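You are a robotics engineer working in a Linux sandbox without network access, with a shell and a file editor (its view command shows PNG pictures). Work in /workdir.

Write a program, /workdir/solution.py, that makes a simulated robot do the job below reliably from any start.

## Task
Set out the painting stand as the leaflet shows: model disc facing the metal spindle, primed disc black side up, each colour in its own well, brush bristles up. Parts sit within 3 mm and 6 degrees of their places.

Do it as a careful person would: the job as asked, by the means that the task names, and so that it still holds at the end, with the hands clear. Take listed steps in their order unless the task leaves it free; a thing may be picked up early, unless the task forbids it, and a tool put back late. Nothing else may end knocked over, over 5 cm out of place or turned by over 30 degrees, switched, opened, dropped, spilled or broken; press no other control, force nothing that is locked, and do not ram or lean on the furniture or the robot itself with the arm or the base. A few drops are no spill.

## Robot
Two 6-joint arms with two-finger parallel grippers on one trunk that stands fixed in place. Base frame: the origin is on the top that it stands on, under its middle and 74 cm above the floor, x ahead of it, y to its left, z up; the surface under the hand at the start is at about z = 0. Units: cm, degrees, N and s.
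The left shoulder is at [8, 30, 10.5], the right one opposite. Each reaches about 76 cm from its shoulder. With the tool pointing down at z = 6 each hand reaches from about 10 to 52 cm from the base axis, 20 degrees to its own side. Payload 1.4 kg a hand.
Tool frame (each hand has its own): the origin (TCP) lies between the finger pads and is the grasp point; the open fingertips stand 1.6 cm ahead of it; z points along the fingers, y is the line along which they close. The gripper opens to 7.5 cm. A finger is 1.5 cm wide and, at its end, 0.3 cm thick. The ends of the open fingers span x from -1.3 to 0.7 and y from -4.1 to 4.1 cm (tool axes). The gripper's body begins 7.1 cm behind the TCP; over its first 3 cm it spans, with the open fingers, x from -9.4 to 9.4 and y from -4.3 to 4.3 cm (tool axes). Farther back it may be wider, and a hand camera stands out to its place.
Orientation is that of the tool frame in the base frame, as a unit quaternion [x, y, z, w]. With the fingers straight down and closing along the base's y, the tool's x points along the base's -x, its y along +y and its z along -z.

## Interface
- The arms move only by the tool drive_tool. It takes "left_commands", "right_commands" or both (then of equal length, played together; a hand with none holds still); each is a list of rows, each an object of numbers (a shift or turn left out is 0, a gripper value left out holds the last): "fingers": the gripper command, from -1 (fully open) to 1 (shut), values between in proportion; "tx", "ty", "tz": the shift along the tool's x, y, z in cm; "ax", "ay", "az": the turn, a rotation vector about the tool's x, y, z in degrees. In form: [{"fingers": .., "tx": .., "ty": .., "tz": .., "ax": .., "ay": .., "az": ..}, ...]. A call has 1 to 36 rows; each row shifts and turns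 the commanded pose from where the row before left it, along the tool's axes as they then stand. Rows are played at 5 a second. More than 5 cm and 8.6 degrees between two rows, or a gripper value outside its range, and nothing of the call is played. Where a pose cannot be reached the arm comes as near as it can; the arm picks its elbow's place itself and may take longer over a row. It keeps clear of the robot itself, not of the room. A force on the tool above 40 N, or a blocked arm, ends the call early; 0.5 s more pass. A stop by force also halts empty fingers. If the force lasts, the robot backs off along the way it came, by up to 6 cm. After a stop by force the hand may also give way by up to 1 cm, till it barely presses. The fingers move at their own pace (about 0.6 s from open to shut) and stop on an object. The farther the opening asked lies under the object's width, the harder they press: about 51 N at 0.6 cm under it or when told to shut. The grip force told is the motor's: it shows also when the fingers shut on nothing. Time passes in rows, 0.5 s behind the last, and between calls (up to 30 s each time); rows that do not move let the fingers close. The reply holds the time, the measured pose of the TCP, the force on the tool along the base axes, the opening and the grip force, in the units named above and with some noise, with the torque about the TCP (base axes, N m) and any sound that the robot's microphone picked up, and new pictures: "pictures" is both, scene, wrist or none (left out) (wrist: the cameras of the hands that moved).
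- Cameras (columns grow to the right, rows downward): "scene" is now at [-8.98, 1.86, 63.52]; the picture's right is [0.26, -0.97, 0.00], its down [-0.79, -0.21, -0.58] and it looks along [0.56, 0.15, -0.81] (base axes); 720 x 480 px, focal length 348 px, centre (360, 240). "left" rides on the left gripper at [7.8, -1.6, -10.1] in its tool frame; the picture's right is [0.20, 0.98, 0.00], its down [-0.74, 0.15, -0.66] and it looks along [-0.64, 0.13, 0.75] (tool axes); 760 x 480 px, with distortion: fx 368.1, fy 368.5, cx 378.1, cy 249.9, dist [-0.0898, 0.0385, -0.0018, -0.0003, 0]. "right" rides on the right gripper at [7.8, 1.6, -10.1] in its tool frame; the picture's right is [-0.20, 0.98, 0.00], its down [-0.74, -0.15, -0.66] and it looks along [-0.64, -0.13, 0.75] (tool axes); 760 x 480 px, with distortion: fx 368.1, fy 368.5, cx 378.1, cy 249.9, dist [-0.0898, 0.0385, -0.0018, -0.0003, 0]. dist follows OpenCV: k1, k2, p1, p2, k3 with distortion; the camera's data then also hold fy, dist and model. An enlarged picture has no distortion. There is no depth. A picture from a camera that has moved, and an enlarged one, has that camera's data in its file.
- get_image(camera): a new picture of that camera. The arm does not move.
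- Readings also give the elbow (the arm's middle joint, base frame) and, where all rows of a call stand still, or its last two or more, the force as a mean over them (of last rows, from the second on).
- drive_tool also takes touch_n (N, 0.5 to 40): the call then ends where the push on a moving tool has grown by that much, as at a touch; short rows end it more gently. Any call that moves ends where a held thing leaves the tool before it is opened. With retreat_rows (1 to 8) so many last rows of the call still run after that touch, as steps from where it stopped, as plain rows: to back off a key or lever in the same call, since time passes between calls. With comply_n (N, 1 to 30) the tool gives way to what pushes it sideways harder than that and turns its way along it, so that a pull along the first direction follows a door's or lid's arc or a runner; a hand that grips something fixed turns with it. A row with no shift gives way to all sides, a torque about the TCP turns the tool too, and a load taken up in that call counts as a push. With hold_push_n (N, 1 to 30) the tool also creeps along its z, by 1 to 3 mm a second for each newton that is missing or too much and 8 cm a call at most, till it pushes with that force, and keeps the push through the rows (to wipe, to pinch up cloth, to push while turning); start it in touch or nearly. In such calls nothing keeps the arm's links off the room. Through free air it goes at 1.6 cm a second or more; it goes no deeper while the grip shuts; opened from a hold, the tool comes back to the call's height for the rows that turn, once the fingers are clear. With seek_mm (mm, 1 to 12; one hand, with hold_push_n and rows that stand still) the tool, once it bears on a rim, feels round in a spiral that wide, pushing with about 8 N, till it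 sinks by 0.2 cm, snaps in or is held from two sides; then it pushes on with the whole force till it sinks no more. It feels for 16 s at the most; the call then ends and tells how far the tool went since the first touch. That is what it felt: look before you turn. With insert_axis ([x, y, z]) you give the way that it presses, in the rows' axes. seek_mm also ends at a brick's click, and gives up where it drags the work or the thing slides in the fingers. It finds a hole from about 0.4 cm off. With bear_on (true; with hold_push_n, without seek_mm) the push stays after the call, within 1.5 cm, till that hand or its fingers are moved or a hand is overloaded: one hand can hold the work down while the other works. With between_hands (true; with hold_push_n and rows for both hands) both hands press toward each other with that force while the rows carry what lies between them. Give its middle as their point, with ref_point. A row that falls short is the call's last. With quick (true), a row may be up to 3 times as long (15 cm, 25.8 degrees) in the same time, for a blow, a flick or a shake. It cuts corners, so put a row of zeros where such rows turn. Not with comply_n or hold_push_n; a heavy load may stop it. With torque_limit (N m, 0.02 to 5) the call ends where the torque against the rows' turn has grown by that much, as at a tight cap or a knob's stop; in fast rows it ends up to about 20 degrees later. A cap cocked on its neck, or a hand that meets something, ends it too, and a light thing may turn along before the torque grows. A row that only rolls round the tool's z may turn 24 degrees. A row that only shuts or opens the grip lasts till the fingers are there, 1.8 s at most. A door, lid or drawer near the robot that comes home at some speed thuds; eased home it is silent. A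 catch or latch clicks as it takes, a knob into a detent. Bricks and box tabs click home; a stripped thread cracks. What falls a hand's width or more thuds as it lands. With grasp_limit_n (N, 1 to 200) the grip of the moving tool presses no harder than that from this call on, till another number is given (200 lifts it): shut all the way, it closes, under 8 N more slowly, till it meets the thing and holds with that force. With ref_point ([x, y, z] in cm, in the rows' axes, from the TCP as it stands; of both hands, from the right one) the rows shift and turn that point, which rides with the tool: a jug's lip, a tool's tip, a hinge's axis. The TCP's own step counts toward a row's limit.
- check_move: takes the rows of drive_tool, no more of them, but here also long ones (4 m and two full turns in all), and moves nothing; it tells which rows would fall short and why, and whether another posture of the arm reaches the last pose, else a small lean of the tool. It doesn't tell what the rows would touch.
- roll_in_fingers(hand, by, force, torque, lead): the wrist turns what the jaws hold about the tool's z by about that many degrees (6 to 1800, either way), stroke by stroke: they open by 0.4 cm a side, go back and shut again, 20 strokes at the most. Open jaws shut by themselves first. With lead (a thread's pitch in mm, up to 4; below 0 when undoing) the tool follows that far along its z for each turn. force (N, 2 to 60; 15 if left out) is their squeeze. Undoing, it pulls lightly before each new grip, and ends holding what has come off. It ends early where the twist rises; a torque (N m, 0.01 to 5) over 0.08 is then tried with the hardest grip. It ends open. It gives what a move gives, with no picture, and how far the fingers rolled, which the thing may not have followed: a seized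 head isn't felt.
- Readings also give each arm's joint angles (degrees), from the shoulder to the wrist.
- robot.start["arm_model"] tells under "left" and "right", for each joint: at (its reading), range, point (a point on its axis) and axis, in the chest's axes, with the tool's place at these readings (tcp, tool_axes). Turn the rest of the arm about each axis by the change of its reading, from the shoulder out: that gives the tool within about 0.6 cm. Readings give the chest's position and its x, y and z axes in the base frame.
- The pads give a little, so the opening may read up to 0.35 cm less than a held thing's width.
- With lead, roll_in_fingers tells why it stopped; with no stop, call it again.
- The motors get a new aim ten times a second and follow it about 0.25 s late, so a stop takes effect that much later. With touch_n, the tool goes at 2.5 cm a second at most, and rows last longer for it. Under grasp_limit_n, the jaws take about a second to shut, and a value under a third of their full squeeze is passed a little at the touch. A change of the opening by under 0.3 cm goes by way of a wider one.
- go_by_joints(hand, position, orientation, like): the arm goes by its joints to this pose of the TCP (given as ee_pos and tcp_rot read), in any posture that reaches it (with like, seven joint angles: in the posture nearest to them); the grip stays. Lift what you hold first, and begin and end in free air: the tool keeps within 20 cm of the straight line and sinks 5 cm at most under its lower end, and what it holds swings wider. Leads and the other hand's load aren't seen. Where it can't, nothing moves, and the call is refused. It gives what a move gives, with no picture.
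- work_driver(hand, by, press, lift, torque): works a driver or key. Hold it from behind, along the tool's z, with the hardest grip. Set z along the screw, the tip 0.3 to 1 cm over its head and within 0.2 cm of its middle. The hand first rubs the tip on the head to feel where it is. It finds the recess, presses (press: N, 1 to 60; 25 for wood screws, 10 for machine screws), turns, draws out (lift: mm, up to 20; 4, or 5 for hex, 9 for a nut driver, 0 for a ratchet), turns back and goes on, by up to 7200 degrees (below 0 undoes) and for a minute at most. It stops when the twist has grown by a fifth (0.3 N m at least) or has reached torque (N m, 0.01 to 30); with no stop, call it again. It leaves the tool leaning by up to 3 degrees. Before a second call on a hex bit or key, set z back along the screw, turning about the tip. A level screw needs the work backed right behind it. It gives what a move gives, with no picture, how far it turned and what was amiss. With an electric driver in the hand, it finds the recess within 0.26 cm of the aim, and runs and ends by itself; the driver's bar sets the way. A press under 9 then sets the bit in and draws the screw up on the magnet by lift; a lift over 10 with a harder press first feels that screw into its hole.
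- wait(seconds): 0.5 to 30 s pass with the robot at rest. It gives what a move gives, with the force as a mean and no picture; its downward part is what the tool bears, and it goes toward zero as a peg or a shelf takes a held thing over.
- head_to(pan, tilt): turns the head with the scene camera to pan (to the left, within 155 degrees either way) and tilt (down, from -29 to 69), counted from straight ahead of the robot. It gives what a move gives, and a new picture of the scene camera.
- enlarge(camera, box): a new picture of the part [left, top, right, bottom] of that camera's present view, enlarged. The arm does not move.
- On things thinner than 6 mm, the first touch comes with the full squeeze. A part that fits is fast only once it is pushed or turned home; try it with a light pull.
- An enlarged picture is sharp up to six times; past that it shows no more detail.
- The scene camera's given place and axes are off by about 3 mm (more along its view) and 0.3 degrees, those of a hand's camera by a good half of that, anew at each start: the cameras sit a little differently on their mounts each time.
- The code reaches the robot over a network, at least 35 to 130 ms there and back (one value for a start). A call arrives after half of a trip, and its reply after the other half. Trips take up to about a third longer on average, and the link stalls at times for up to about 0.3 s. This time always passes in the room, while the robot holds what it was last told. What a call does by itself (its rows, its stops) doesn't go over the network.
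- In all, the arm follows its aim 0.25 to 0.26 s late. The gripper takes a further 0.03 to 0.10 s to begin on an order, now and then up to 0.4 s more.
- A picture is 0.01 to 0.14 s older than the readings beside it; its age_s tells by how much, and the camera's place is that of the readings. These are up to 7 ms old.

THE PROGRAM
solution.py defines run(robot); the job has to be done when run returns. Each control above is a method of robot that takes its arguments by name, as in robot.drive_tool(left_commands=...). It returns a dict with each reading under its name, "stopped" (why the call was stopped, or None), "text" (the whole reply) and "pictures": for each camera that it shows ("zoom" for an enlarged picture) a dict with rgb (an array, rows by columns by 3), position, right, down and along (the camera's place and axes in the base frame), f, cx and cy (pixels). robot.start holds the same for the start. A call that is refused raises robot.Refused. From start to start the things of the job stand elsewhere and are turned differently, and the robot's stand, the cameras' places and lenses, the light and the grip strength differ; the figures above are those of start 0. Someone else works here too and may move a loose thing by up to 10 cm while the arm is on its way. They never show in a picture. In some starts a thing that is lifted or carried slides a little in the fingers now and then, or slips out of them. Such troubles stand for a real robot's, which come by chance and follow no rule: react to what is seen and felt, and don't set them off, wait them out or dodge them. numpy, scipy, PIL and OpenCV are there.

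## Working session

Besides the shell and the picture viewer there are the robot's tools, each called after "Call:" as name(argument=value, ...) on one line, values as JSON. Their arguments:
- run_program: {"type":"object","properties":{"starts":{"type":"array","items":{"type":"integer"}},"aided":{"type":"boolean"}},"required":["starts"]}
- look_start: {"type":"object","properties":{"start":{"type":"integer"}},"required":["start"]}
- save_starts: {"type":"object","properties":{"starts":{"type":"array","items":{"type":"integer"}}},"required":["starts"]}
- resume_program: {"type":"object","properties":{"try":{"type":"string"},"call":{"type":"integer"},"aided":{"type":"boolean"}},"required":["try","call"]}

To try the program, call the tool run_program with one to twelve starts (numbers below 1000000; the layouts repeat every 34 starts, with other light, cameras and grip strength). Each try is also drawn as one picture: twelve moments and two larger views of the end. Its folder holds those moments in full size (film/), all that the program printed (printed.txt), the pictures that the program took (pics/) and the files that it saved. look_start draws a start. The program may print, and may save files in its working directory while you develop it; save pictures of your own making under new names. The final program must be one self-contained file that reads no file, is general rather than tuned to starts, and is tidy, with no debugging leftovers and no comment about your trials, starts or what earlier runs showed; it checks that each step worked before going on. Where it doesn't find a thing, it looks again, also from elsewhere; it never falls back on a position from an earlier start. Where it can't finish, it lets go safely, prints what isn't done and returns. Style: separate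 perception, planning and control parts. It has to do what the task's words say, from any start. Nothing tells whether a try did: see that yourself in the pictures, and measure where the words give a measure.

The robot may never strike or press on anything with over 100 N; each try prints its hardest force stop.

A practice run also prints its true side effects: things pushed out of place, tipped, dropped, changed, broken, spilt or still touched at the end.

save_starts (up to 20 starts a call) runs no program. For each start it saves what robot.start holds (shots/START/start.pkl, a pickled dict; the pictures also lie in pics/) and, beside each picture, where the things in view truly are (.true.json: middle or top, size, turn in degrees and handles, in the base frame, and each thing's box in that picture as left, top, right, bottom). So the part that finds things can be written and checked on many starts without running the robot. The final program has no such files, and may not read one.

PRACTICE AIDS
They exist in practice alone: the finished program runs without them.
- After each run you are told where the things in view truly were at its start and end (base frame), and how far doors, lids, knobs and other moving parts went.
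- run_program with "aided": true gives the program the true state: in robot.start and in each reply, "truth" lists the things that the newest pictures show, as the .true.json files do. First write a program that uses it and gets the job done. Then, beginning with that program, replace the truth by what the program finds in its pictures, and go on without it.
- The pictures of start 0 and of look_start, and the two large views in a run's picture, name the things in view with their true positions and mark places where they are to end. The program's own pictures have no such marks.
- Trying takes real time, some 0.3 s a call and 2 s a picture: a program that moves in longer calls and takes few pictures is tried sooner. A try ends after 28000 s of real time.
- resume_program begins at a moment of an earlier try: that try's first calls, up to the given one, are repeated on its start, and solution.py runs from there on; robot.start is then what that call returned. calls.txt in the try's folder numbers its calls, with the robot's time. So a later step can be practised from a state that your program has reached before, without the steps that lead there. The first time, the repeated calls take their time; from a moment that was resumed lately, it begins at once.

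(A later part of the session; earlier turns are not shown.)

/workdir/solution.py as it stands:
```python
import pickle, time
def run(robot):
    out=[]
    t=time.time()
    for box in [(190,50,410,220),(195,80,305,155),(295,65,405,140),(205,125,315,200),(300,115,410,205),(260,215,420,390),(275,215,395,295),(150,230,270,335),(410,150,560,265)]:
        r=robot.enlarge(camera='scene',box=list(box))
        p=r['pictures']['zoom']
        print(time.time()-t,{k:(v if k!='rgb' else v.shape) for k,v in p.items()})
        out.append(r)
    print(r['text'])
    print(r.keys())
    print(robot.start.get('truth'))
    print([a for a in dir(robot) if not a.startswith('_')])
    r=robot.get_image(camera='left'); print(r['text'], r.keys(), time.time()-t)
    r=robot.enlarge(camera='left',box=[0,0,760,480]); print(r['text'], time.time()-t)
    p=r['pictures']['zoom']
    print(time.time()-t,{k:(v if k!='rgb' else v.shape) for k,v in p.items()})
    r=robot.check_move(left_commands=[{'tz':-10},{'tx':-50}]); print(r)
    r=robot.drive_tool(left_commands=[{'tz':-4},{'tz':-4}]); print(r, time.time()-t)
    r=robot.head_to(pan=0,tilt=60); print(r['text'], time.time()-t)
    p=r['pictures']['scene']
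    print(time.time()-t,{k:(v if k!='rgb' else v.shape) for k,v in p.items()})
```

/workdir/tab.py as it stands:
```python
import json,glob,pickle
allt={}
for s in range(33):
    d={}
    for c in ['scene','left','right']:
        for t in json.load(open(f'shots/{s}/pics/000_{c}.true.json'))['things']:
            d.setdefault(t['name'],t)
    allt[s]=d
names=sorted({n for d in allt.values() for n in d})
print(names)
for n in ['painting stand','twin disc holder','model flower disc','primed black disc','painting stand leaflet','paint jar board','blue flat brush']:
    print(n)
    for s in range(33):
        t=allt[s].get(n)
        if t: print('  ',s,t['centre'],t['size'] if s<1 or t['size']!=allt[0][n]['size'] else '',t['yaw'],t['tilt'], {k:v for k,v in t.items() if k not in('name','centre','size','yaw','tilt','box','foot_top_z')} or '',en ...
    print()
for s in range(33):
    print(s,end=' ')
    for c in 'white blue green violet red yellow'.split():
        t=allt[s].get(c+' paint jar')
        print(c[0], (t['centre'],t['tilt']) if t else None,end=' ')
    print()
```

```bash
cd /workdir/runs/004_start3 && ls -R . && cut -c1-900 printed.txt | head -70; cat calls.txt
```

```text
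.:
calls.txt
film
film.png
pics
printed.txt
solution.py

./film:
00_0s.png
01_0s.png
02_0s.png
03_3s.png
04_3s.png
05_3s.png
06_3s.png
07_3s.png
08_3s.png
09_3s.png
10_3s.png
11_3s.png

./pics:
000_left.json
000_left.png
000_right.json
000_right.png
000_scene.json
000_scene.png
001_zoom.json
001_zoom.png
002_zoom.json
002_zoom.png
003_zoom.json
003_zoom.png
004_zoom.json
004_zoom.png
005_zoom.json
005_zoom.png
006_zoom.json
006_zoom.png
007_zoom.json
007_zoom.png
008_zoom.json
008_zoom.png
009_zoom.json
009_zoom.png
010_left.json
010_left.png
011_zoom.json
011_zoom.png
014_scene.json
014_scene.png
0.9472482204437256 {'position': array([-8.55, -1.08, 63.86]), 'right': array([-0.1438, -0.9896,  0.    ]), 'down': array([-0.7787,  0.1131, -0.6171]), 'along': array([ 0.6106, -0.0887, -0.7869]), 'f': 1049.3, 'cx': 529.4, 'cy': 536.5, 'age_s': 0.045, 'rgb': (480, 720, 3)}
1.5402014255523682 {'position': array([-8.55, -1.08, 63.86]), 'right': array([-0.1438, -0.9896,  0.    ]), 'down': array([-0.7787,  0.1131, -0.6171]), 'along': array([ 0.6106, -0.0887, -0.7869]), 'f': 2378.4, 'cx': 1064.0, 'cy': 1024.0, 'age_s': 0.015, 'rgb': (480, 720, 3)}
2.083432912826538 {'position': array([-8.55, -1.08, 63.86]), 'right': array([-0.1438, -0.9896,  0.    ]), 'down': array([-0.7787,  0.1131, -0.6171]), 'along': array([ 0.6106, -0.0887, -0.7869]), 'f': 2378.4, 'cx': 424.0, 'cy': 1120.0, 'age_s': 0.042, 'rgb': (480, 720, 3)}
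2.609670400619507 {'position': array([-8.55, -1.08, 63.86]), 'right': array([-0.1438, -0.9896,  0.    ]), 'down': array([-0.7787,  0.1131, -0.6171]), 'along': array([ 0.6106, -0.0887, -0.7869]), 'f': 2378.4, 'cx': 1000.0, 'cy': 736.0, 'age_s': 0.035, 'rgb': (480, 720, 3)}
3.093755006790161 {'position': array([-8.55, -1.08, 63.86]), 'right': array([-0.1438, -0.9896,  0.    ]), 'down': array([-0.7787,  0.1131, -0.6171]), 'along': array([ 0.6106, -0.0887, -0.7869]), 'f': 1982.0, 'cx': 386.7, 'cy': 666.7, 'age_s': 0.038, 'rgb': (480, 720, 3)}
3.7618041038513184 {'position': array([-8.55, -1.08, 63.86]), 'right': array([-0.1438, -0.9896,  0.    ]), 'down': array([-0.7787,  0.1131, -0.6171]), 'along': array([ 0.6106, -0.0887, -0.7869]), 'f': 1019.3, 'cx': 414.9, 'cy': 68.6, 'age_s': 0.022, 'rgb': (480, 720, 3)}
4.237049341201782 {'position': array([-8.55, -1.08, 63.86]), 'right': array([-0.1438, -0.9896,  0.    ]), 'down': array([-0.7787,  0.1131, -0.6171]), 'along': array([ 0.6106, -0.0887, -0.7869]), 'f': 2229.8, 'cx': 510.0, 'cy': 150.0, 'age_s': 0.025, 'rgb': (480, 720, 3)}
4.950159549713135 {'position': array([-8.55, -1.08, 63.86]), 'right': array([-0.1438, -0.9896,  0.    ]), 'down': array([-0.7787,  0.1131, -0.6171]), 'along': array([ 0.6106, -0.0887, -0.7869]), 'f': 1698.9, 'cx': 1045.7, 'cy': 45.7, 'age_s': 0.028, 'rgb': (480, 720, 3)}
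5.477362394332886 {'position': array([-8.55, -1.08, 63.86]), 'right': array([-0.1438, -0.9896,  0.    ]), 'down': array([-0.7787,  0.1131, -0.6171]), 'along': array([ 0.6106, -0.0887, -0.7869]), 'f': 1551.1, 'cx': -161.7, 'cy': 375.7, 'age_s': 0.045, 'rgb': (480, 720, 3)}
4.17 times; it has an f, cx and cy of its own
dict_keys(['stopped', 'text', '4.17 times; it has an f, cx and cy of its own', 'truth', 'pictures'])
[{'name': 'painting stand', 'centre': [27.5, -1.7, 4.9], 'size': [32.0, 19.6, 9.7], 'yaw': -179.0, 'tilt': 0, 'foot_top_z': [0.0, 9.7]}, {'name': 'model flower disc', 'centre': [34.8, 21.1, 7.0], 'size': [12.0, 12.0, 0.1], 'yaw': -98.0, 'tilt': 87, 'foot_top_z': [1.0, 13.0]}, {'name': 'primed black disc', 'centre': [27.9, 22.1, 7.0], 'size': [12.0, 12.0, 0.1], 'yaw': -98.0, 'tilt': 87, 'foot_top_z': [1.0, 13.0]}, {'name': 'white paint jar', 'centre': [44.9, -38.4, 2.7], 'size': [4.0, 4.0, 4.6], 'yaw': 5.0, 'tilt': 18, 'foot_top_z': [-0.1, 5.6]}, {'name': 'blue paint jar', 'centre': [58.7, -31.8, 2.3], 'size': [4.0, 4.0, 4.6], 'yaw': 38.0, 'tilt': 0, 'foot_top_z': [0.0, 4.6]}, {'name': 'green paint jar', 'centre': [42.2, -45.0, 3.2], 'size': [4.0, 4.0, 4.6], 'yaw': 53.0, 'tilt': 0, 'foot_top_z': [0.9, 5.5]}, {'name': 'violet paint jar', 'centre': [15.3, -45.8, 2.3], 'size': [4.0, 4.0, 4.6
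['Refused', 'start']
taken dict_keys(['stopped', 'text', 'taken', 'truth', 'pictures']) 6.2256457805633545
0.95 times; it has an f, cx and cy of its own 6.879543781280518
6.8796067237854 {'position': array([32.06, 28.14, 23.1 ]), 'right': array([-0.2035,  0.9791,  0.0053]), 'down': array([0.7647, 0.1556, 0.6253]), 'along': array([ 0.6114,  0.1314, -0.7804]), 'f': 348.9, 'cx': 377.6, 'cy': 247.3, 'age_s': 0.034, 'rgb': (479, 760, 3)}
{'stopped': None, 'text': 'left hand would fall short: row 1, 2 (row 1: joint 4 at its end (1 is at the shoulder); short by 8.4 cm and 0.0 degrees; no clear posture reaches the last pose from here)', 'left hand would fall short': 'row 1, 2 (row 1: joint 4 at its end (1 is at the shoulder); short by 8.4 cm and 0.0 degrees; no clear posture reaches the last pose from here)', 'truth': [{'name': 'painting stand', 'centre': [27.5, -1.7, 4.9], 'size': [32.0, 19.6, 9.7], 'yaw': -179.0, 'tilt': 0, 'foot_top_z': [0.0, 9.7]}, {'name': 'model flower disc', 'centre': [34.8, 21.1, 7.0], 'size': [12.0, 12.0, 0.1], 'yaw': -98.0, 'tilt': 87, 'foot_top_z': [1.0, 13.0]}, {'name': 'primed black disc', 'centre': [27.9, 22.1, 7.0], 'size': [12.0, 12.0, 0.1], 'yaw': -98.0, 'tilt': 87, 'foot_top_z': [1.0, 13.0]}, {'name': 'white paint jar', 'centre': [44.9, -38.4, 2.7], 'size': [4.0, 4.0, 4.6], 'yaw': 5.0, 'ti
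{'stopped': None, 'text': "t: 1.5\nleft_ee_pos: [39.53, 29.67, 14.36]\nleft_tcp_rot: [0.0, 1.0, -0.002, -0.017]\nleft_force: [-2.3, 0.3, -2.3]\nleft_ft_torque: [-0.01, -0.03, -0.02]\nleft_width: 7.5\nleft_gripper_force: 0.1\nleft_joint angles: [0.4, 26.8, 0.0, 67.6, 87.7, 89.7, 0.4]\nleft_elbow: [19.88, 29.89, 34.1]\nleft hand out of reach, approached as far as the arm can: row 1 (row 1: joint 4 at its end (1 is at the shoulder); short by 2.5 cm and 0.0 degrees)\nright_ee_pos: [16.28, -54.1, 12.58]\nright_tcp_rot: [0.0, 1.0, -0.007, 0.002]\nright_force: [0.1, -0.7, -0.1]\nright_ft_torque: [0.02, 0.04, -0.01]\nright_width: 7.5\nright_gripper_force: 0.0\nright_joint angles: [-58.5, 1.5, 0.0, 102.9, 74.8, 90.2, -58.6]\nright_elbow: [7.4, -32.31, 36.89]\nleft joints allow a turn about the tool's z of: [120.0, -120.0]\nchest position: [-0.01, -0.0, 10.5]\nchest axes: [[1.0, 0.0, 0.0], [0.0, 1
t: 2.7
left_ee_pos: [39.54, 29.67, 14.36]
left_tcp_rot: [0.0, 1.0, -0.002, -0.017]
left_force: [-1.1, 1.4, -1.6]
left_ft_torque: [0.0, -0.01, -0.01]
left_width: 7.5
left_gripper_force: 0.1
left_joint angles: [0.4, 26.7, 0.0, 67.6, 87.7, 89.7, 0.4]
left_elbow: [19.88, 29.89, 34.1]
right_ee_pos: [16.28, -54.1, 12.58]
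right_tcp_rot: [0.0, 1.0, -0.007, 0.002]
right_force: [-0.5, 0.4, 0.4]
right_ft_torque: [0.01, 0.01, -0.01]
right_width: 7.5
right_gripper_force: 0.0
right_joint angles: [-58.5, 1.5, 0.0, 102.9, 74.8, 90.2, -58.6]
right_elbow: [7.4, -32.31, 36.89]
chest position: [-0.01, -0.0, 10.5]
chest axes: [[1.0, 0.0, 0.0], [0.0, 1.0, 0.0], [0.0, 0.0, 1.0]]
head pan, tilt: [-0.1, 59.9] 8.74714183807373
8.747188091278076 {'position': array([-9.330e+00, -1.000e-02,  6.286e+01]), 'right': array([-0.0014, -1.    ,  0.    ]), 'down': array([-0.8655,  0.0012, -0.5009]), 'along': array([ 5.009e-01, -7.000e-04, -8.655e-01]), 'f': 371.6, 'cx': 360.0, 'cy': 240.0, 'age_s': 0.019, 'rgb': (480, 720, 3)}
1 0.1 s enlarge
2 0.1 s enlarge
3 0.2 s enlarge
4 0.3 s enlarge
5 0.3 s enlarge
6 0.4 s enlarge
7 0.5 s enlarge
8 0.5 s enlarge
9 0.6 s enlarge
10 0.7 s get_image
11 0.7 s enlarge
12 0.8 s check_move
13 1.5 s drive_tool
14 2.7 s head_to
```

```bash
cd /workdir && cat > mont.py <<'E'
import sys,cv2,numpy as np
def mont(files,out,cols=2,scale=1.0):
    ims=[cv2.imread(f) if isinstance(f,str) else f for f in files]
    h=max(i.shape[0] for i in ims); w=max(i.shape[1] for i in ims)
    o=[]
    for f,i in zip(files,ims):
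        c=np.zeros((h,w,3),np.uint8); c[:i.shape[0],:i.shape[1]]=i
        if isinstance(f,str): cv2.putText(c,f.split('/')[-1],(5,h-8),0,0.6,(0,0,255),2)
        o.append(c)
    while len(o)%cols: o.append(np.zeros((h,w,3),np.uint8))
    m=np.vstack([np.hstack(o[i:i+cols]) for i in range(0,len(o),cols)])
    if scale!=1: m=cv2.resize(m,None,fx=scale,fy=scale,interpolation=cv2.INTER_AREA)
    cv2.imwrite(out,m)
if __name__=='__main__':
    mont(sys.argv[4:],sys.argv[1],int(sys.argv[2]),float(sys.argv[3]))
E
P=runs/004_start3/pics; python3 mont.py v/a.png 2 1 $P/00{2,3,4,5}_zoom.png; python3 mont.py v/b.png 2 1 $P/00{6,7,8,9}_zoom.png
```

```text
(no output)
```

View /workdir/v/a.png

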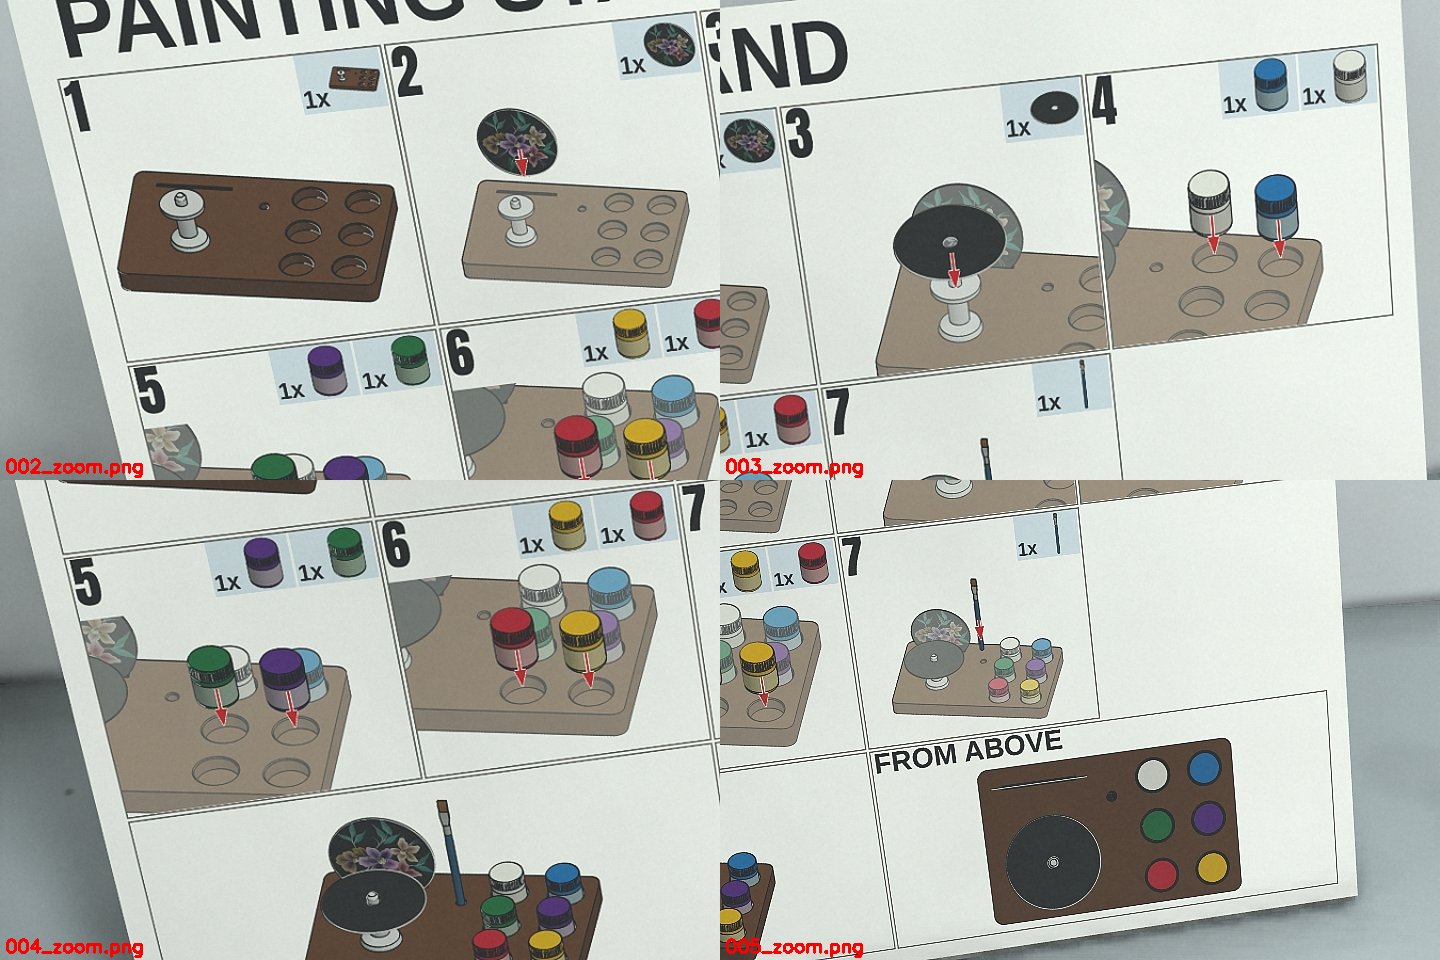

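View /workdir/v/b.png

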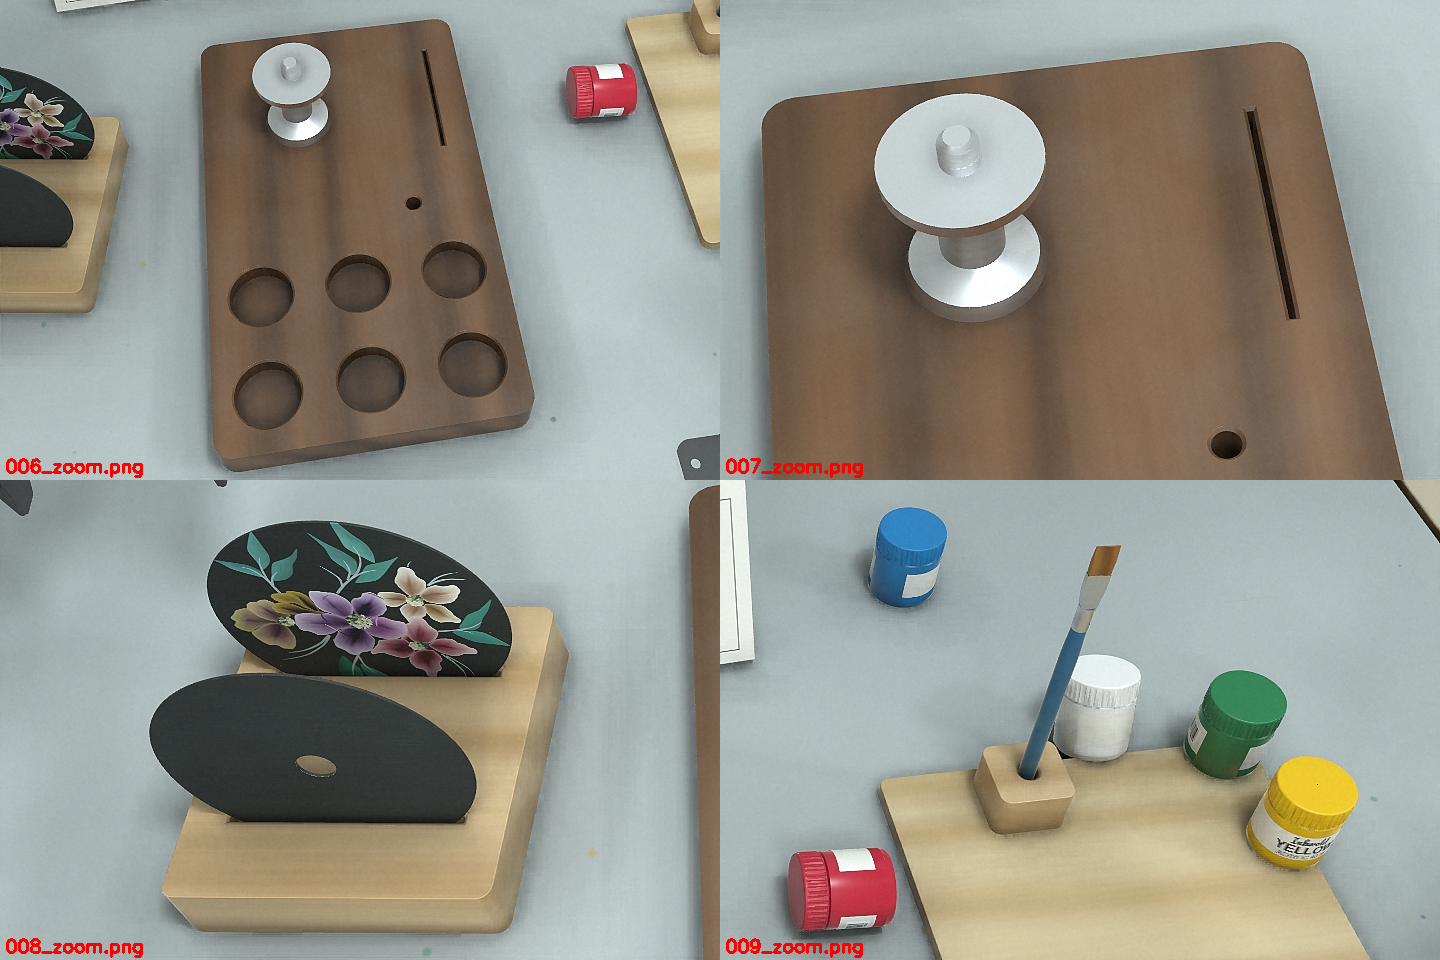

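View /workdir/runs/004_start3/film.png

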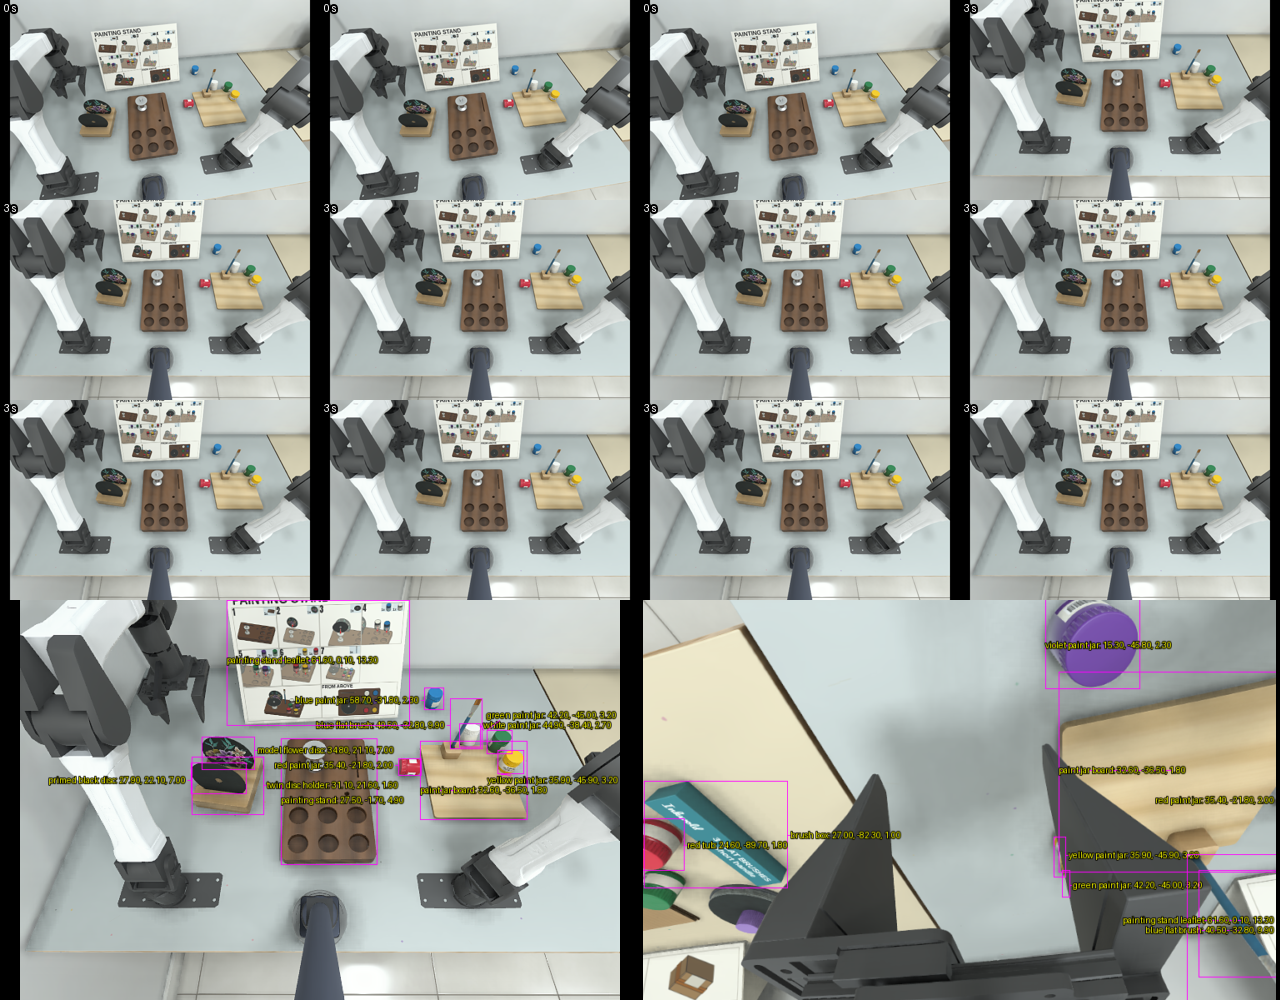

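```bash
cd /workdir && mkdir -p src exp
cat > exp/kin0.py <<'E'
import numpy as np, pickle, time
from scipy.spatial.transform import Rotation as Rot
UP,FORE,FOFF,L4,L5,TOFF=26.4,25.224,np.radians(13.76),7.41,16.62,4.4
SIDE={'left':1,'right':-1}
LO=np.radians([-145,-88,2,-88,-88,-118]); HI=np.radians([145,118,175,88,88,118])
def rx(a): c,s=np.cos(a),np.sin(a); return np.array([[1,0,0],[0,c,-s],[0,s,c]])
def ry(a): c,s=np.cos(a),np.sin(a); return np.array([[c,0,s],[0,1,0],[-s,0,c]])
def rz(a): c,s=np.cos(a),np.sin(a); return np.array([[c,-s,0],[s,c,0],[0,0,1]])
def pose(R,p): T=np.eye(4); T[:3,:3]=R; T[:3,3]=p; return T
def fk(hand,q):
    R=rz(q[0]); p=np.array([6,30*SIDE[hand],10.5])+R@[2,0,0]
    p=p+R@ry(q[1])@[0,0,UP]+R@ry(q[1]+q[2]-FOFF)@[0,0,FORE]
    R=R@ry(q[1]+q[2]+q[3]); p=p+R@[0,0,L4]
    R=R@rx(q[4])@rz(q[5]); return pose(R,p+R@[TOFF,0,L5])
def ik(hand,T):
    R=T[:3,:3]; W=T[:3,3]-R@[TOFF,0,L5]-[6,30*SIDE[hand],10.5]
    q0=np.arctan2(W[1],W[0]); M=rz(-q0)@R
    phi=np.arctan2(M[0,2],M[2,2])%(2*np.pi); q4=-np.arcsin(M[1,2]); q5=np.arctan2(M[1,0],M[1,1])
    r=np.hypot(W[0],W[1])-2-L4*np.sin(phi); z=W[2]-L4*np.cos(phi)
    c=(r*r+z*z-UP**2-FORE**2)/(2*UP*FORE)
    if abs(c)>1: return None
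    e=np.arccos(c); q1=np.arctan2(r,z)-np.arctan2(FORE*np.sin(e),UP+FORE*np.cos(e))
    q=np.array([q0,q1,e+FOFF,phi-q1-e-FOFF,q4,q5])
    return q if (q>LO).all() and (q<HI).all() else None
def read(r,h): return pose(Rot.from_quat(r[h+'_tcp_rot']).as_matrix(),r[h+'_ee_pos'])
def rows_between(Ts):
    out=[]
    for a,b in zip(Ts,Ts[1:]):
        d=np.linalg.inv(a)@b; v=np.degrees(Rot.from_matrix(d[:3,:3]).as_rotvec())
        out.append(dict(zip(['tx','ty','tz','ax','ay','az'],map(float,[*d[:3,3],*v]))))
    return out
def jpath(hand,qa,qb,step=3.0,turn=6):
    n=1
    while True:
        Ts=[fk(hand,qa+(qb-qa)*t) for t in np.linspace(0,1,n+1)]
        rows=rows_between(Ts)
        if all(np.linalg.norm([r['tx'],r['ty'],r['tz']])<step and np.linalg.norm([r['ax'],r['ay'],r['az']])<turn for r in rows): return rows
        n+=1
def tool(az,tilt,roll=0):
    return rz(np.radians(az))@ry(np.radians(180-tilt))@rz(np.radians(roll))
class Arm:
    def __init__(s,robot,hand,log):
        s.robot,s.hand,s.log=robot,hand,log; s.q=ik(hand,read(robot.start,hand))
    def go(s,q,tag='',fingers=None,**kw):
        rows=jpath(s.hand,s.q,q)
        if fingers is not None: rows[0]['fingers']=fingers
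        for i in range(0,len(rows),36):
            r=s.robot.drive_tool(**{s.hand+'_commands':rows[i:i+36]},**kw)
        s.q=q; s.note(r,tag); return r
    def note(s,r,tag):
        s.log.append(dict(tag=tag,hand=s.hand,qc=s.q.copy(),r={k:v for k,v in r.items()}))
E
python3 - <<'E'
import sys; sys.path.insert(0,'/workdir/exp')
from kin0 import *
np.set_printoptions(precision=2,suppress=True,linewidth=150)
for s in [0,3,14,19,20,25]:
    st=pickle.load(open(f'/workdir/shots/{s}/start.pkl','rb'))
    for h in SIDE:
        print(s,h,st[h+'_ee_pos'],np.degrees(ik(h,read(st,h))),st[h+'_joint angles'])
        p=st['pictures'][h]; C=pose(np.c_[p['right'],p['down'],p['along']],p['position'])
        print('    cam',(np.linalg.inv(read(st,h))@C)[:3].T.ravel(),p['f'],p['fy'],p['cx'],p['cy'],p['dist'],p['rgb'].shape)
    print(st['pictures']['scene']['f'],st['pictures']['scene']['position'],st['head pan, tilt'])
E
```

```text
0 left [39.61, 29.66, 10.97] [-0.41 25.85 76.54 79.32  0.24 -0.4 ] [0.4, 25.8, 0.0, 76.6, 79.3, 89.7, 0.4]
    cam [  0.21   0.98   0.    -0.74   0.16  -0.66  -0.64   0.13   0.75   7.75  -1.56 -10.09] 368.1 368.5 378.1 249.9 [-0.09  0.04 -0.   -0.    0.  ] (480, 760, 3)
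0 right [39.76, -29.66, 11.79] [ 0.42 26.54 73.72 81.69 -0.24  0.3 ] [0.4, 26.7, 0.0, 73.6, 81.8, 89.7, 0.4]
    cam [ -0.2    0.98   0.    -0.74  -0.15  -0.66  -0.64  -0.13   0.76   7.7    1.49 -10.06] 368.1 368.5 378.1 249.9 [-0.09  0.04 -0.   -0.    0.  ] (480, 760, 3)
347.7 [-8.98  1.86 63.52] [14.8, 54.5]
3 left [39.38, 29.68, 12.74] [-0.36 26.13 72.24 83.93  0.25 -0.47] [0.4, 26.1, 0.0, 72.3, 83.9, 89.8, 0.4]
    cam [  0.2    0.98  -0.    -0.74   0.15  -0.66  -0.64   0.13   0.75   7.73  -1.55 -10.05] 368.1 368.5 378.1 249.9 [-0.09  0.04 -0.   -0.    0.  ] (480, 760, 3)
3 right [16.27, -54.1, 12.58] [-58.57   1.51 102.85  74.93   0.16 -58.58] [-58.5, 1.5, 0.0, 102.9, 74.8, 90.2, -58.6]
    cam [ -0.2    0.98   0.    -0.74  -0.15  -0.66  -0.64  -0.13   0.76   7.84   1.46 -10.01] 368.1 368.5 378.1 249.9 [-0.09  0.04 -0.   -0.    0.  ] (480, 760, 3)
371.6 [-8.55 -1.08 63.86] [-8.3, 51.9]
14 left [39.81, 29.73, 12.28] [-0.34 25.93 73.34 81.88  0.12 -0.45] [0.4, 26.0, 0.0, 73.3, 81.9, 89.9, 0.5]
    cam [  0.2    0.98  -0.    -0.74   0.15  -0.65  -0.64   0.13   0.76   7.75  -1.68 -10.07] 368.1 368.5 378.1 249.9 [-0.09  0.04 -0.   -0.    0.  ] (480, 760, 3)
14 right [15.99, -54.11, 12.93] [-58.91   1.17 102.45  75.6    0.47 -58.68] [-58.9, 1.2, 0.0, 102.4, 75.6, 90.5, -58.8]
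    cam [ -0.2    0.98   0.    -0.74  -0.15  -0.66  -0.64  -0.13   0.76   7.87   1.7  -10.04] 368.1 368.5 378.1 249.9 [-0.09  0.04 -0.   -0.    0.  ] (480, 760, 3)
358.6 [-9.14 -1.26 63.19] [-10.5, 57.2]
19 left [39.85, 29.66, 10.95] [-0.41 25.86 76.47 78.82  0.24 -0.4 ] [0.4, 25.8, 0.0, 76.5, 78.8, 89.8, 0.4]
    cam [  0.2    0.98   0.    -0.74   0.15  -0.66  -0.64   0.13   0.75   7.75  -1.62 -10.06] 368.1 368.5 378.1 249.9 [-0.09  0.04 -0.   -0.    0.  ] (480, 760, 3)
19 right [18.83, -62.6, 11.72] [-62.1   21.28  81.01  77.51   0.11 -61.99] [-62.1, 21.3, 0.0, 81.0, 77.5, 90.1, -62.0]
    cam [ -0.2    0.98   0.    -0.74  -0.15  -0.66  -0.64  -0.13   0.75   7.93   1.64 -10.05] 368.1 368.5 378.1 249.9 [-0.09  0.04 -0.   -0.    0.  ] (480, 760, 3)
324.8 [-9.39 -2.31 63.22] [-19.2, 57.0]
20 left [39.64, 29.64, 11.65] [-0.39 25.87 74.95 80.78  0.35 -0.38] [0.4, 25.9, 0.0, 75.0, 80.7, 89.7, 0.4]
    cam [  0.2    0.98   0.    -0.74   0.15  -0.66  -0.64   0.13   0.75   7.8   -1.59 -10.07] 368.1 368.5 378.1 249.9 [-0.09  0.04 -0.   -0.    0.  ] (480, 760, 3)
20 right [15.92, -53.84, 12.58] [-58.99   0.83 103.55  75.11   0.04 -58.88] [-59.0, 0.8, 0.0, 103.6, 75.1, 90.1, -58.8]
    cam [ -0.2    0.98   0.    -0.74  -0.15  -0.66  -0.64  -0.13   0.75   7.56   1.6  -10.02] 368.1 368.5 378.1 249.9 [-0.09  0.04 -0.   -0.    0.  ] (480, 760, 3)
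369.6 [-9.97 -3.56 63.21] [-30.5, 57.0]
25 left [39.74, 29.67, 10.11] [-0.39 25.81 78.5  77.07  0.24 -0.39] [0.4, 25.7, 0.0, 78.6, 77.0, 89.8, 0.4]
    cam [  0.2    0.98   0.    -0.74   0.15  -0.66  -0.65   0.13   0.75   7.82  -1.61 -10.07] 368.1 368.5 378.1 249.9 [-0.09  0.04 -0.   -0.    0.  ] (480, 760, 3)
25 right [18.7, -62.68, 11.77] [-62.23  21.33  80.86  77.61   0.36 -62.  ] [-62.2, 21.3, 0.0, 80.9, 77.6, 90.4, -62.0]
    cam [ -0.2    0.98   0.    -0.74  -0.15  -0.66  -0.64  -0.14   0.75   7.67   1.63 -10.06] 368.1 368.5 378.1 249.9 [-0.09  0.04 -0.   -0.    0.  ] (480, 760, 3)
306.9 [-8.97 -3.58 64.39] [-26.9, 47.9]
```

```bash
cd /workdir && python3 - <<'E'
import sys; sys.path.insert(0,'/workdir/exp')
from kin0 import *
import cv2
np.set_printoptions(precision=3,suppress=True,linewidth=150)
for h in SIDE:
    Cs=[];tips=[]
    for s in range(33):
        st=pickle.load(open(f'/workdir/shots/{s}/start.pkl','rb'))
        p=st['pictures'][h]; C=pose(np.c_[p['right'],p['down'],p['along']],p['position'])
        X=np.linalg.inv(read(st,h))@C; Cs.append(X)
        im=p['rgb'][:,:,::-1]
        tips.append(np.hstack([im[160:240,250:310],im[160:240,455:515]]))
    Cs=np.array(Cs); R=Rot.from_matrix(Cs[:,:3,:3]); m=R.mean()
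    print(h,Cs[:,:3,3].mean(0),Cs[:,:3,3].std(0),m.as_matrix().T.ravel(),np.degrees((m.inv()*R).as_rotvec().std(0)))
    a=np.vstack([np.hstack(tips[i:i+6]) for i in range(0,18,6)])
    for y in range(0,240,80): a[y+16,::2]=(0,0,255); a[y+52,::2]=(0,0,255)
    cv2.imwrite(f'v/{h}.png',cv2.resize(a,None,fx=2,fy=2))
E
```

```text
left [  7.758  -1.61  -10.075] [0.035 0.033 0.018] [ 0.203  0.979 -0.    -0.739  0.153 -0.657 -0.643  0.133  0.754] [0.075 0.064 0.066]
right [  7.779   1.606 -10.04 ] [0.119 0.099 0.019] [-0.203  0.979  0.001 -0.739 -0.153 -0.657 -0.643 -0.134  0.754] [0.087 0.059 0.056]
```

View /workdir/v/right.png

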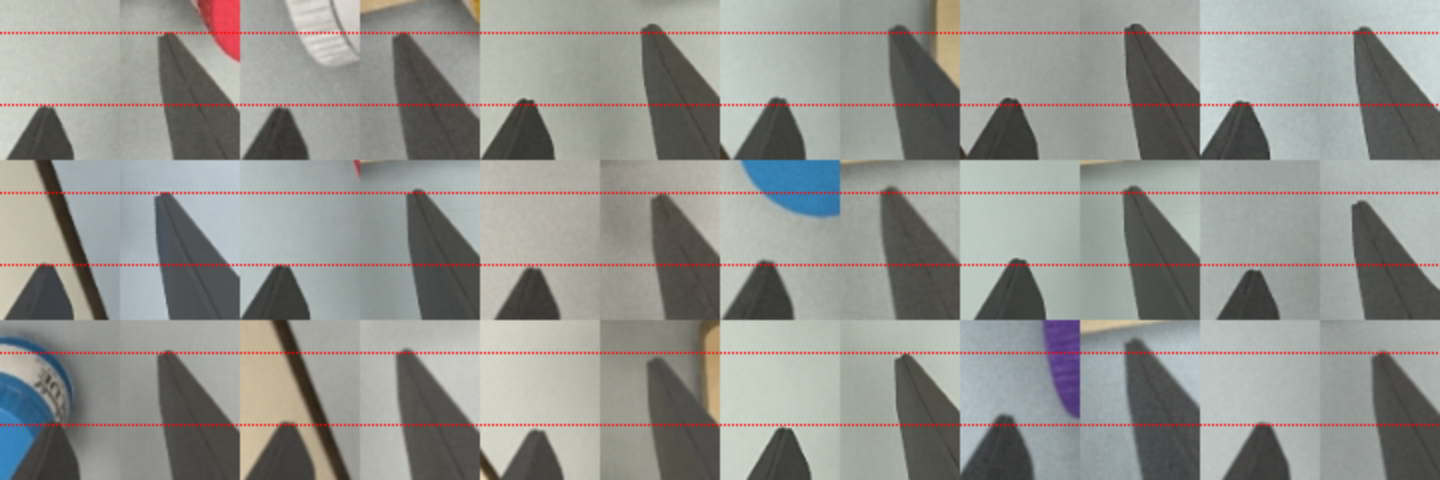

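```bash
cd /workdir && cat > exp/e1.py <<'E'

def poses(hand,n,seed):
    rng=np.random.default_rng(seed); out=[]
    CAM=np.array([7.77,-1.6*SIDE[hand],-10.06]); AL=np.array([-0.643,0.133*SIDE[hand],0.754]); DN=np.array([-0.739,0.153*SIDE[hand],-0.657])
    while len(out)<n:
        q=rng.uniform(LO+.1,HI-.1); T=fk(hand,q); p=T[:3,3]; R=T[:3,:3]
        c=p+R@CAM; a=R@(AL-0.3*DN)
        if p[2]<14.5 or p[2]>26 or c[2]<19 or R[2,2]>-0.1 or a[2]>-0.5: continue
        if p[0]>42 or p[0]<15 or abs(p[1])>12: continue
        hit=c+a*(2.5-c[2])/a[2]
        if np.hypot(hit[0]-24,hit[1]+1.7)>5: continue
        out.append(q)
    return out
def run(robot):
    log=[]
    arms={h:Arm(robot,h,log) for h in SIDE}
    for h in SIDE:
        a=arms[h]; park=np.radians([25*SIDE[h],-10,90,60,0,0])
        q=park.copy(); q[0]=a.q[0]; a.go(q,'up'); a.go(park,'park')
    for box in [(260,215,420,390),(275,215,395,295),(275,275,395,355),(275,315,405,395)]:
        log.append(dict(tag='zoom',r=robot.enlarge(camera='scene',box=list(box))))
    for h in SIDE:
        a=arms[h]; park=np.radians([25*SIDE[h],-10,90,60,0,0]); mid=park.copy(); mid[0]=np.radians(-55*SIDE[h])
        a.go(mid,'mid')
        for q in poses(h,24,1):
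            r=a.go(q,'pose')
            r=robot.drive_tool(**{h+'_commands':[{}]},pictures='wrist'); a.note(r,'pic')
        T=pose(tool(-55*SIDE[h],25),[26,0,13]); a.go(ik(h,T),'base')
        r=robot.drive_tool(**{h+'_commands':[{}]},pictures='both'); a.note(r,'pic')
        for ax in range(3):
            for d in [1]*8+[-1]*8:
                T[ax,3]+=0.1*d; a.go(ik(h,T),'step%d'%ax,pictures='wrist' if h=='left' else 'none')
        a.go(mid,'mid'); a.go(park,'park')
    pickle.dump(log,open('log.pkl','wb'))
E
cat exp/kin0.py exp/e1.py > solution.py; time python3 -c "
from solution import *
for h in SIDE: print(np.degrees(poses(h,24,1)).round()[:5])"
```

```text
[[-60. -25. 119.  59.  -4.  32.]
 [-85.  12.  85.  81. -32.   3.]
 [-50. -13. 111.  62.   5. 103.]
 [-61. -18. 113.  59.  -8.  99.]
 [-27. -46. 132.  57.  40. -91.]]
[[  81.  -10.   94.   80.   23. -107.]
 [  74.   -8.  106.   65.   16.   17.]
 [  28.   -8.  114.   71.  -31.   93.]
 [  92.  -34.  131.   57.   38.  -64.]
 [  91.  -32.  124.   68.   34.  -85.]]
real	1m19.660s
user	1m19.688s
sys	0m0.062s
```

Call:
run_program(starts=[3,37,71], aided=true)

```text
start 3: the program ran to its end; ended at 441 s after 218 calls; force stops 0; side effects: none; picture: runs/005_start3/film.png
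truly, at the start (base frame, cm): painting stand middle [27.5, -1.7, 4.9], turned -179.0 degrees; model flower disc middle [34.8, 21.1, 7.0], turned -98.0 degrees; primed black disc middle [27.9, 22.1, 7.0], turned -98.0 degrees; white paint jar middle [44.9, -38.4, 2.7], turned 5.0 degrees; blue paint jar middle [58.7, -31.8, 2.3], turned 38.0 degrees; green paint jar middle [42.2, -45.0, 3.2], turned 53.0 degrees; violet paint jar middle [15.3, -45.8, 2.3], turned 171.0 degrees; red paint jar middle [35.4, -21.8, 2.0], turned 176.0 degrees; yellow paint jar middle [35.9, -45.9, 3.2], turned -99.0 degrees; blue flat brush middle [40.5, -32.8, 9.9], turned -94.0 degrees; twin disc holder middle [31.1, 21.6, 1.6], turned -98.0 degrees; paint jar board middle [32.6, -36.5, 1.8], turned -90.0 degrees; brush box middle [27.0, -82.3, 1.0], turned 1.0 degrees; painting stand leaflet middle [61.6, 0.1, 13.3], turned -86.0 degrees; red tub middle [24.6, -89.7, 1.8], turned -87.0 degrees
truly, at the end (base frame, cm): painting stand middle [27.5, -1.7, 4.9], turned -179.0 degrees; model flower disc middle [34.8, 21.1, 7.0], turned -98.0 degrees; primed black disc middle [27.9, 22.1, 7.0], turned -98.0 degrees; white paint jar middle [44.9, -38.4, 2.7], turned 5.0 degrees; blue paint jar middle [58.7, -31.8, 2.3], turned 38.0 degrees; green paint jar middle [42.2, -45.0, 3.2], turned 53.0 degrees; violet paint jar middle [15.3, -45.8, 2.3], turned 171.0 degrees; red paint jar middle [35.4, -21.8, 2.0], turned 176.0 degrees; yellow paint jar middle [35.9, -45.9, 3.2], turned -99.0 degrees; blue flat brush middle [40.5, -32.8, 9.9], turned -94.0 degrees; paint jar board middle [32.6, -36.5, 1.8], turned -90.0 degrees; twin disc holder middle [31.1, 21.6, 1.6], turned -98.0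 degrees

start 37: the program ran to its end; ended at 445 s after 218 calls; force stops 0; side effects: none; picture: runs/005_start37/film.png
truly, at the start (base frame, cm): painting stand middle [27.5, -1.7, 4.9], turned -179.0 degrees; model flower disc middle [34.8, 21.1, 7.0], turned -98.0 degrees; primed black disc middle [27.9, 22.1, 7.0], turned -98.0 degrees; white paint jar middle [44.9, -38.4, 2.7], turned 5.0 degrees; blue paint jar middle [58.7, -31.8, 2.3], turned 38.0 degrees; green paint jar middle [42.2, -45.0, 3.2], turned 53.0 degrees; violet paint jar middle [15.3, -45.8, 2.3], turned 171.0 degrees; red paint jar middle [35.4, -21.8, 2.0], turned 176.0 degrees; yellow paint jar middle [35.9, -45.9, 3.2], turned -99.0 degrees; blue flat brush middle [40.5, -32.8, 9.9], turned -94.0 degrees; twin disc holder middle [31.1, 21.6, 1.6], turned -98.0 degrees; paint jar board middle [32.6, -36.5, 1.8], turned -90.0 degrees; brush box middle [27.0, -82.3, 1.0], turned 1.0 degrees; painting stand leaflet middle [61.6, 0.1, 13.3], turned -86.0 degrees; red tub middle [24.6, -89.7, 1.8], turned -87.0 degrees
truly, at the end (base frame, cm): painting stand middle [27.5, -1.7, 4.9], turned -179.0 degrees; model flower disc middle [34.8, 21.1, 7.0], turned -98.0 degrees; primed black disc middle [27.9, 22.1, 7.0], turned -98.0 degrees; white paint jar middle [44.9, -38.4, 2.7], turned 5.0 degrees; blue paint jar middle [58.7, -31.8, 2.3], turned 38.0 degrees; green paint jar middle [42.2, -45.0, 3.2], turned 53.0 degrees; violet paint jar middle [15.3, -45.8, 2.3], turned 171.0 degrees; red paint jar middle [35.4, -21.8, 2.0], turned 176.0 degrees; yellow paint jar middle [35.9, -45.9, 3.2], turned -99.0 degrees; blue flat brush middle [40.5, -32.8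, 9.9], turned -94.0 degrees; paint jar board middle [32.6, -36.5, 1.8], turned -90.0 degrees; twin disc holder middle [31.1, 21.6, 1.6], turned -98.0 degrees

start 71: the program ran to its end; ended at 444 s after 218 calls; force stops 0; side effects: none; picture: runs/005_start71/film.png
truly, at the start (base frame, cm): painting stand middle [27.5, -1.7, 4.9], turned -179.0 degrees; model flower disc middle [34.8, 21.1, 7.0], turned -98.0 degrees; primed black disc middle [27.9, 22.1, 7.0], turned -98.0 degrees; white paint jar middle [44.9, -38.4, 2.7], turned 5.0 degrees; blue paint jar middle [58.7, -31.8, 2.3], turned 38.0 degrees; green paint jar middle [42.2, -45.0, 3.2], turned 53.0 degrees; violet paint jar middle [15.3, -45.8, 2.3], turned 171.0 degrees; red paint jar middle [35.4, -21.8, 2.0], turned 176.0 degrees; yellow paint jar middle [35.9, -45.9, 3.2], turned -99.0 degrees; blue flat brush middle [40.6, -32.3, 9.8], turned -90.0 degrees; twin disc holder middle [31.1, 21.6, 1.6], turned -98.0 degrees; paint jar board middle [32.6, -36.5, 1.8], turned -90.0 degrees; brush box middle [27.0, -82.3, 1.0], turned 1.0 degrees; painting stand leaflet middle [61.6, 0.1, 13.3], turned -86.0 degrees; red tub middle [24.6, -89.7, 1.8], turned -87.0 degrees
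truly, at the end (base frame, cm): painting stand middle [27.5, -1.7, 4.9], turned -179.0 degrees; model flower disc middle [34.8, 21.1, 7.0], turned -98.0 degrees; primed black disc middle [27.9, 22.1, 7.0], turned -98.0 degrees; white paint jar middle [44.9, -38.4, 2.7], turned 5.0 degrees; blue paint jar middle [58.7, -31.8, 2.3], turned 38.0 degrees; green paint jar middle [42.2, -45.0, 3.2], turned 53.0 degrees; violet paint jar middle [15.3, -45.8, 2.3], turned 171.0 degrees; red paint jar middle [35.4, -21.8, 2.0], turned 176.0 degrees; yellow paint jar middle [35.9, -45.9, 3.2], turned -99.0 degrees; blue flat brush middle [40.6, -32.3, 9.8], turned -90.0 degrees; paint jar board middle [32.6, -36.5, 1.8], turned -90.0 degrees; twin disc holder middle [31.1, 21.6, 1.6], turned -98.0 degrees
```

```bash
ls /workdir/runs /workdir/runs/*start37 | head -30
```

```text
/workdir/runs:
002_start1
004_start3
005_start3
005_start37
005_start71

/workdir/runs/005_start37:
calls.txt
film
film.png
log.pkl
pics
printed.txt
solution.py
```

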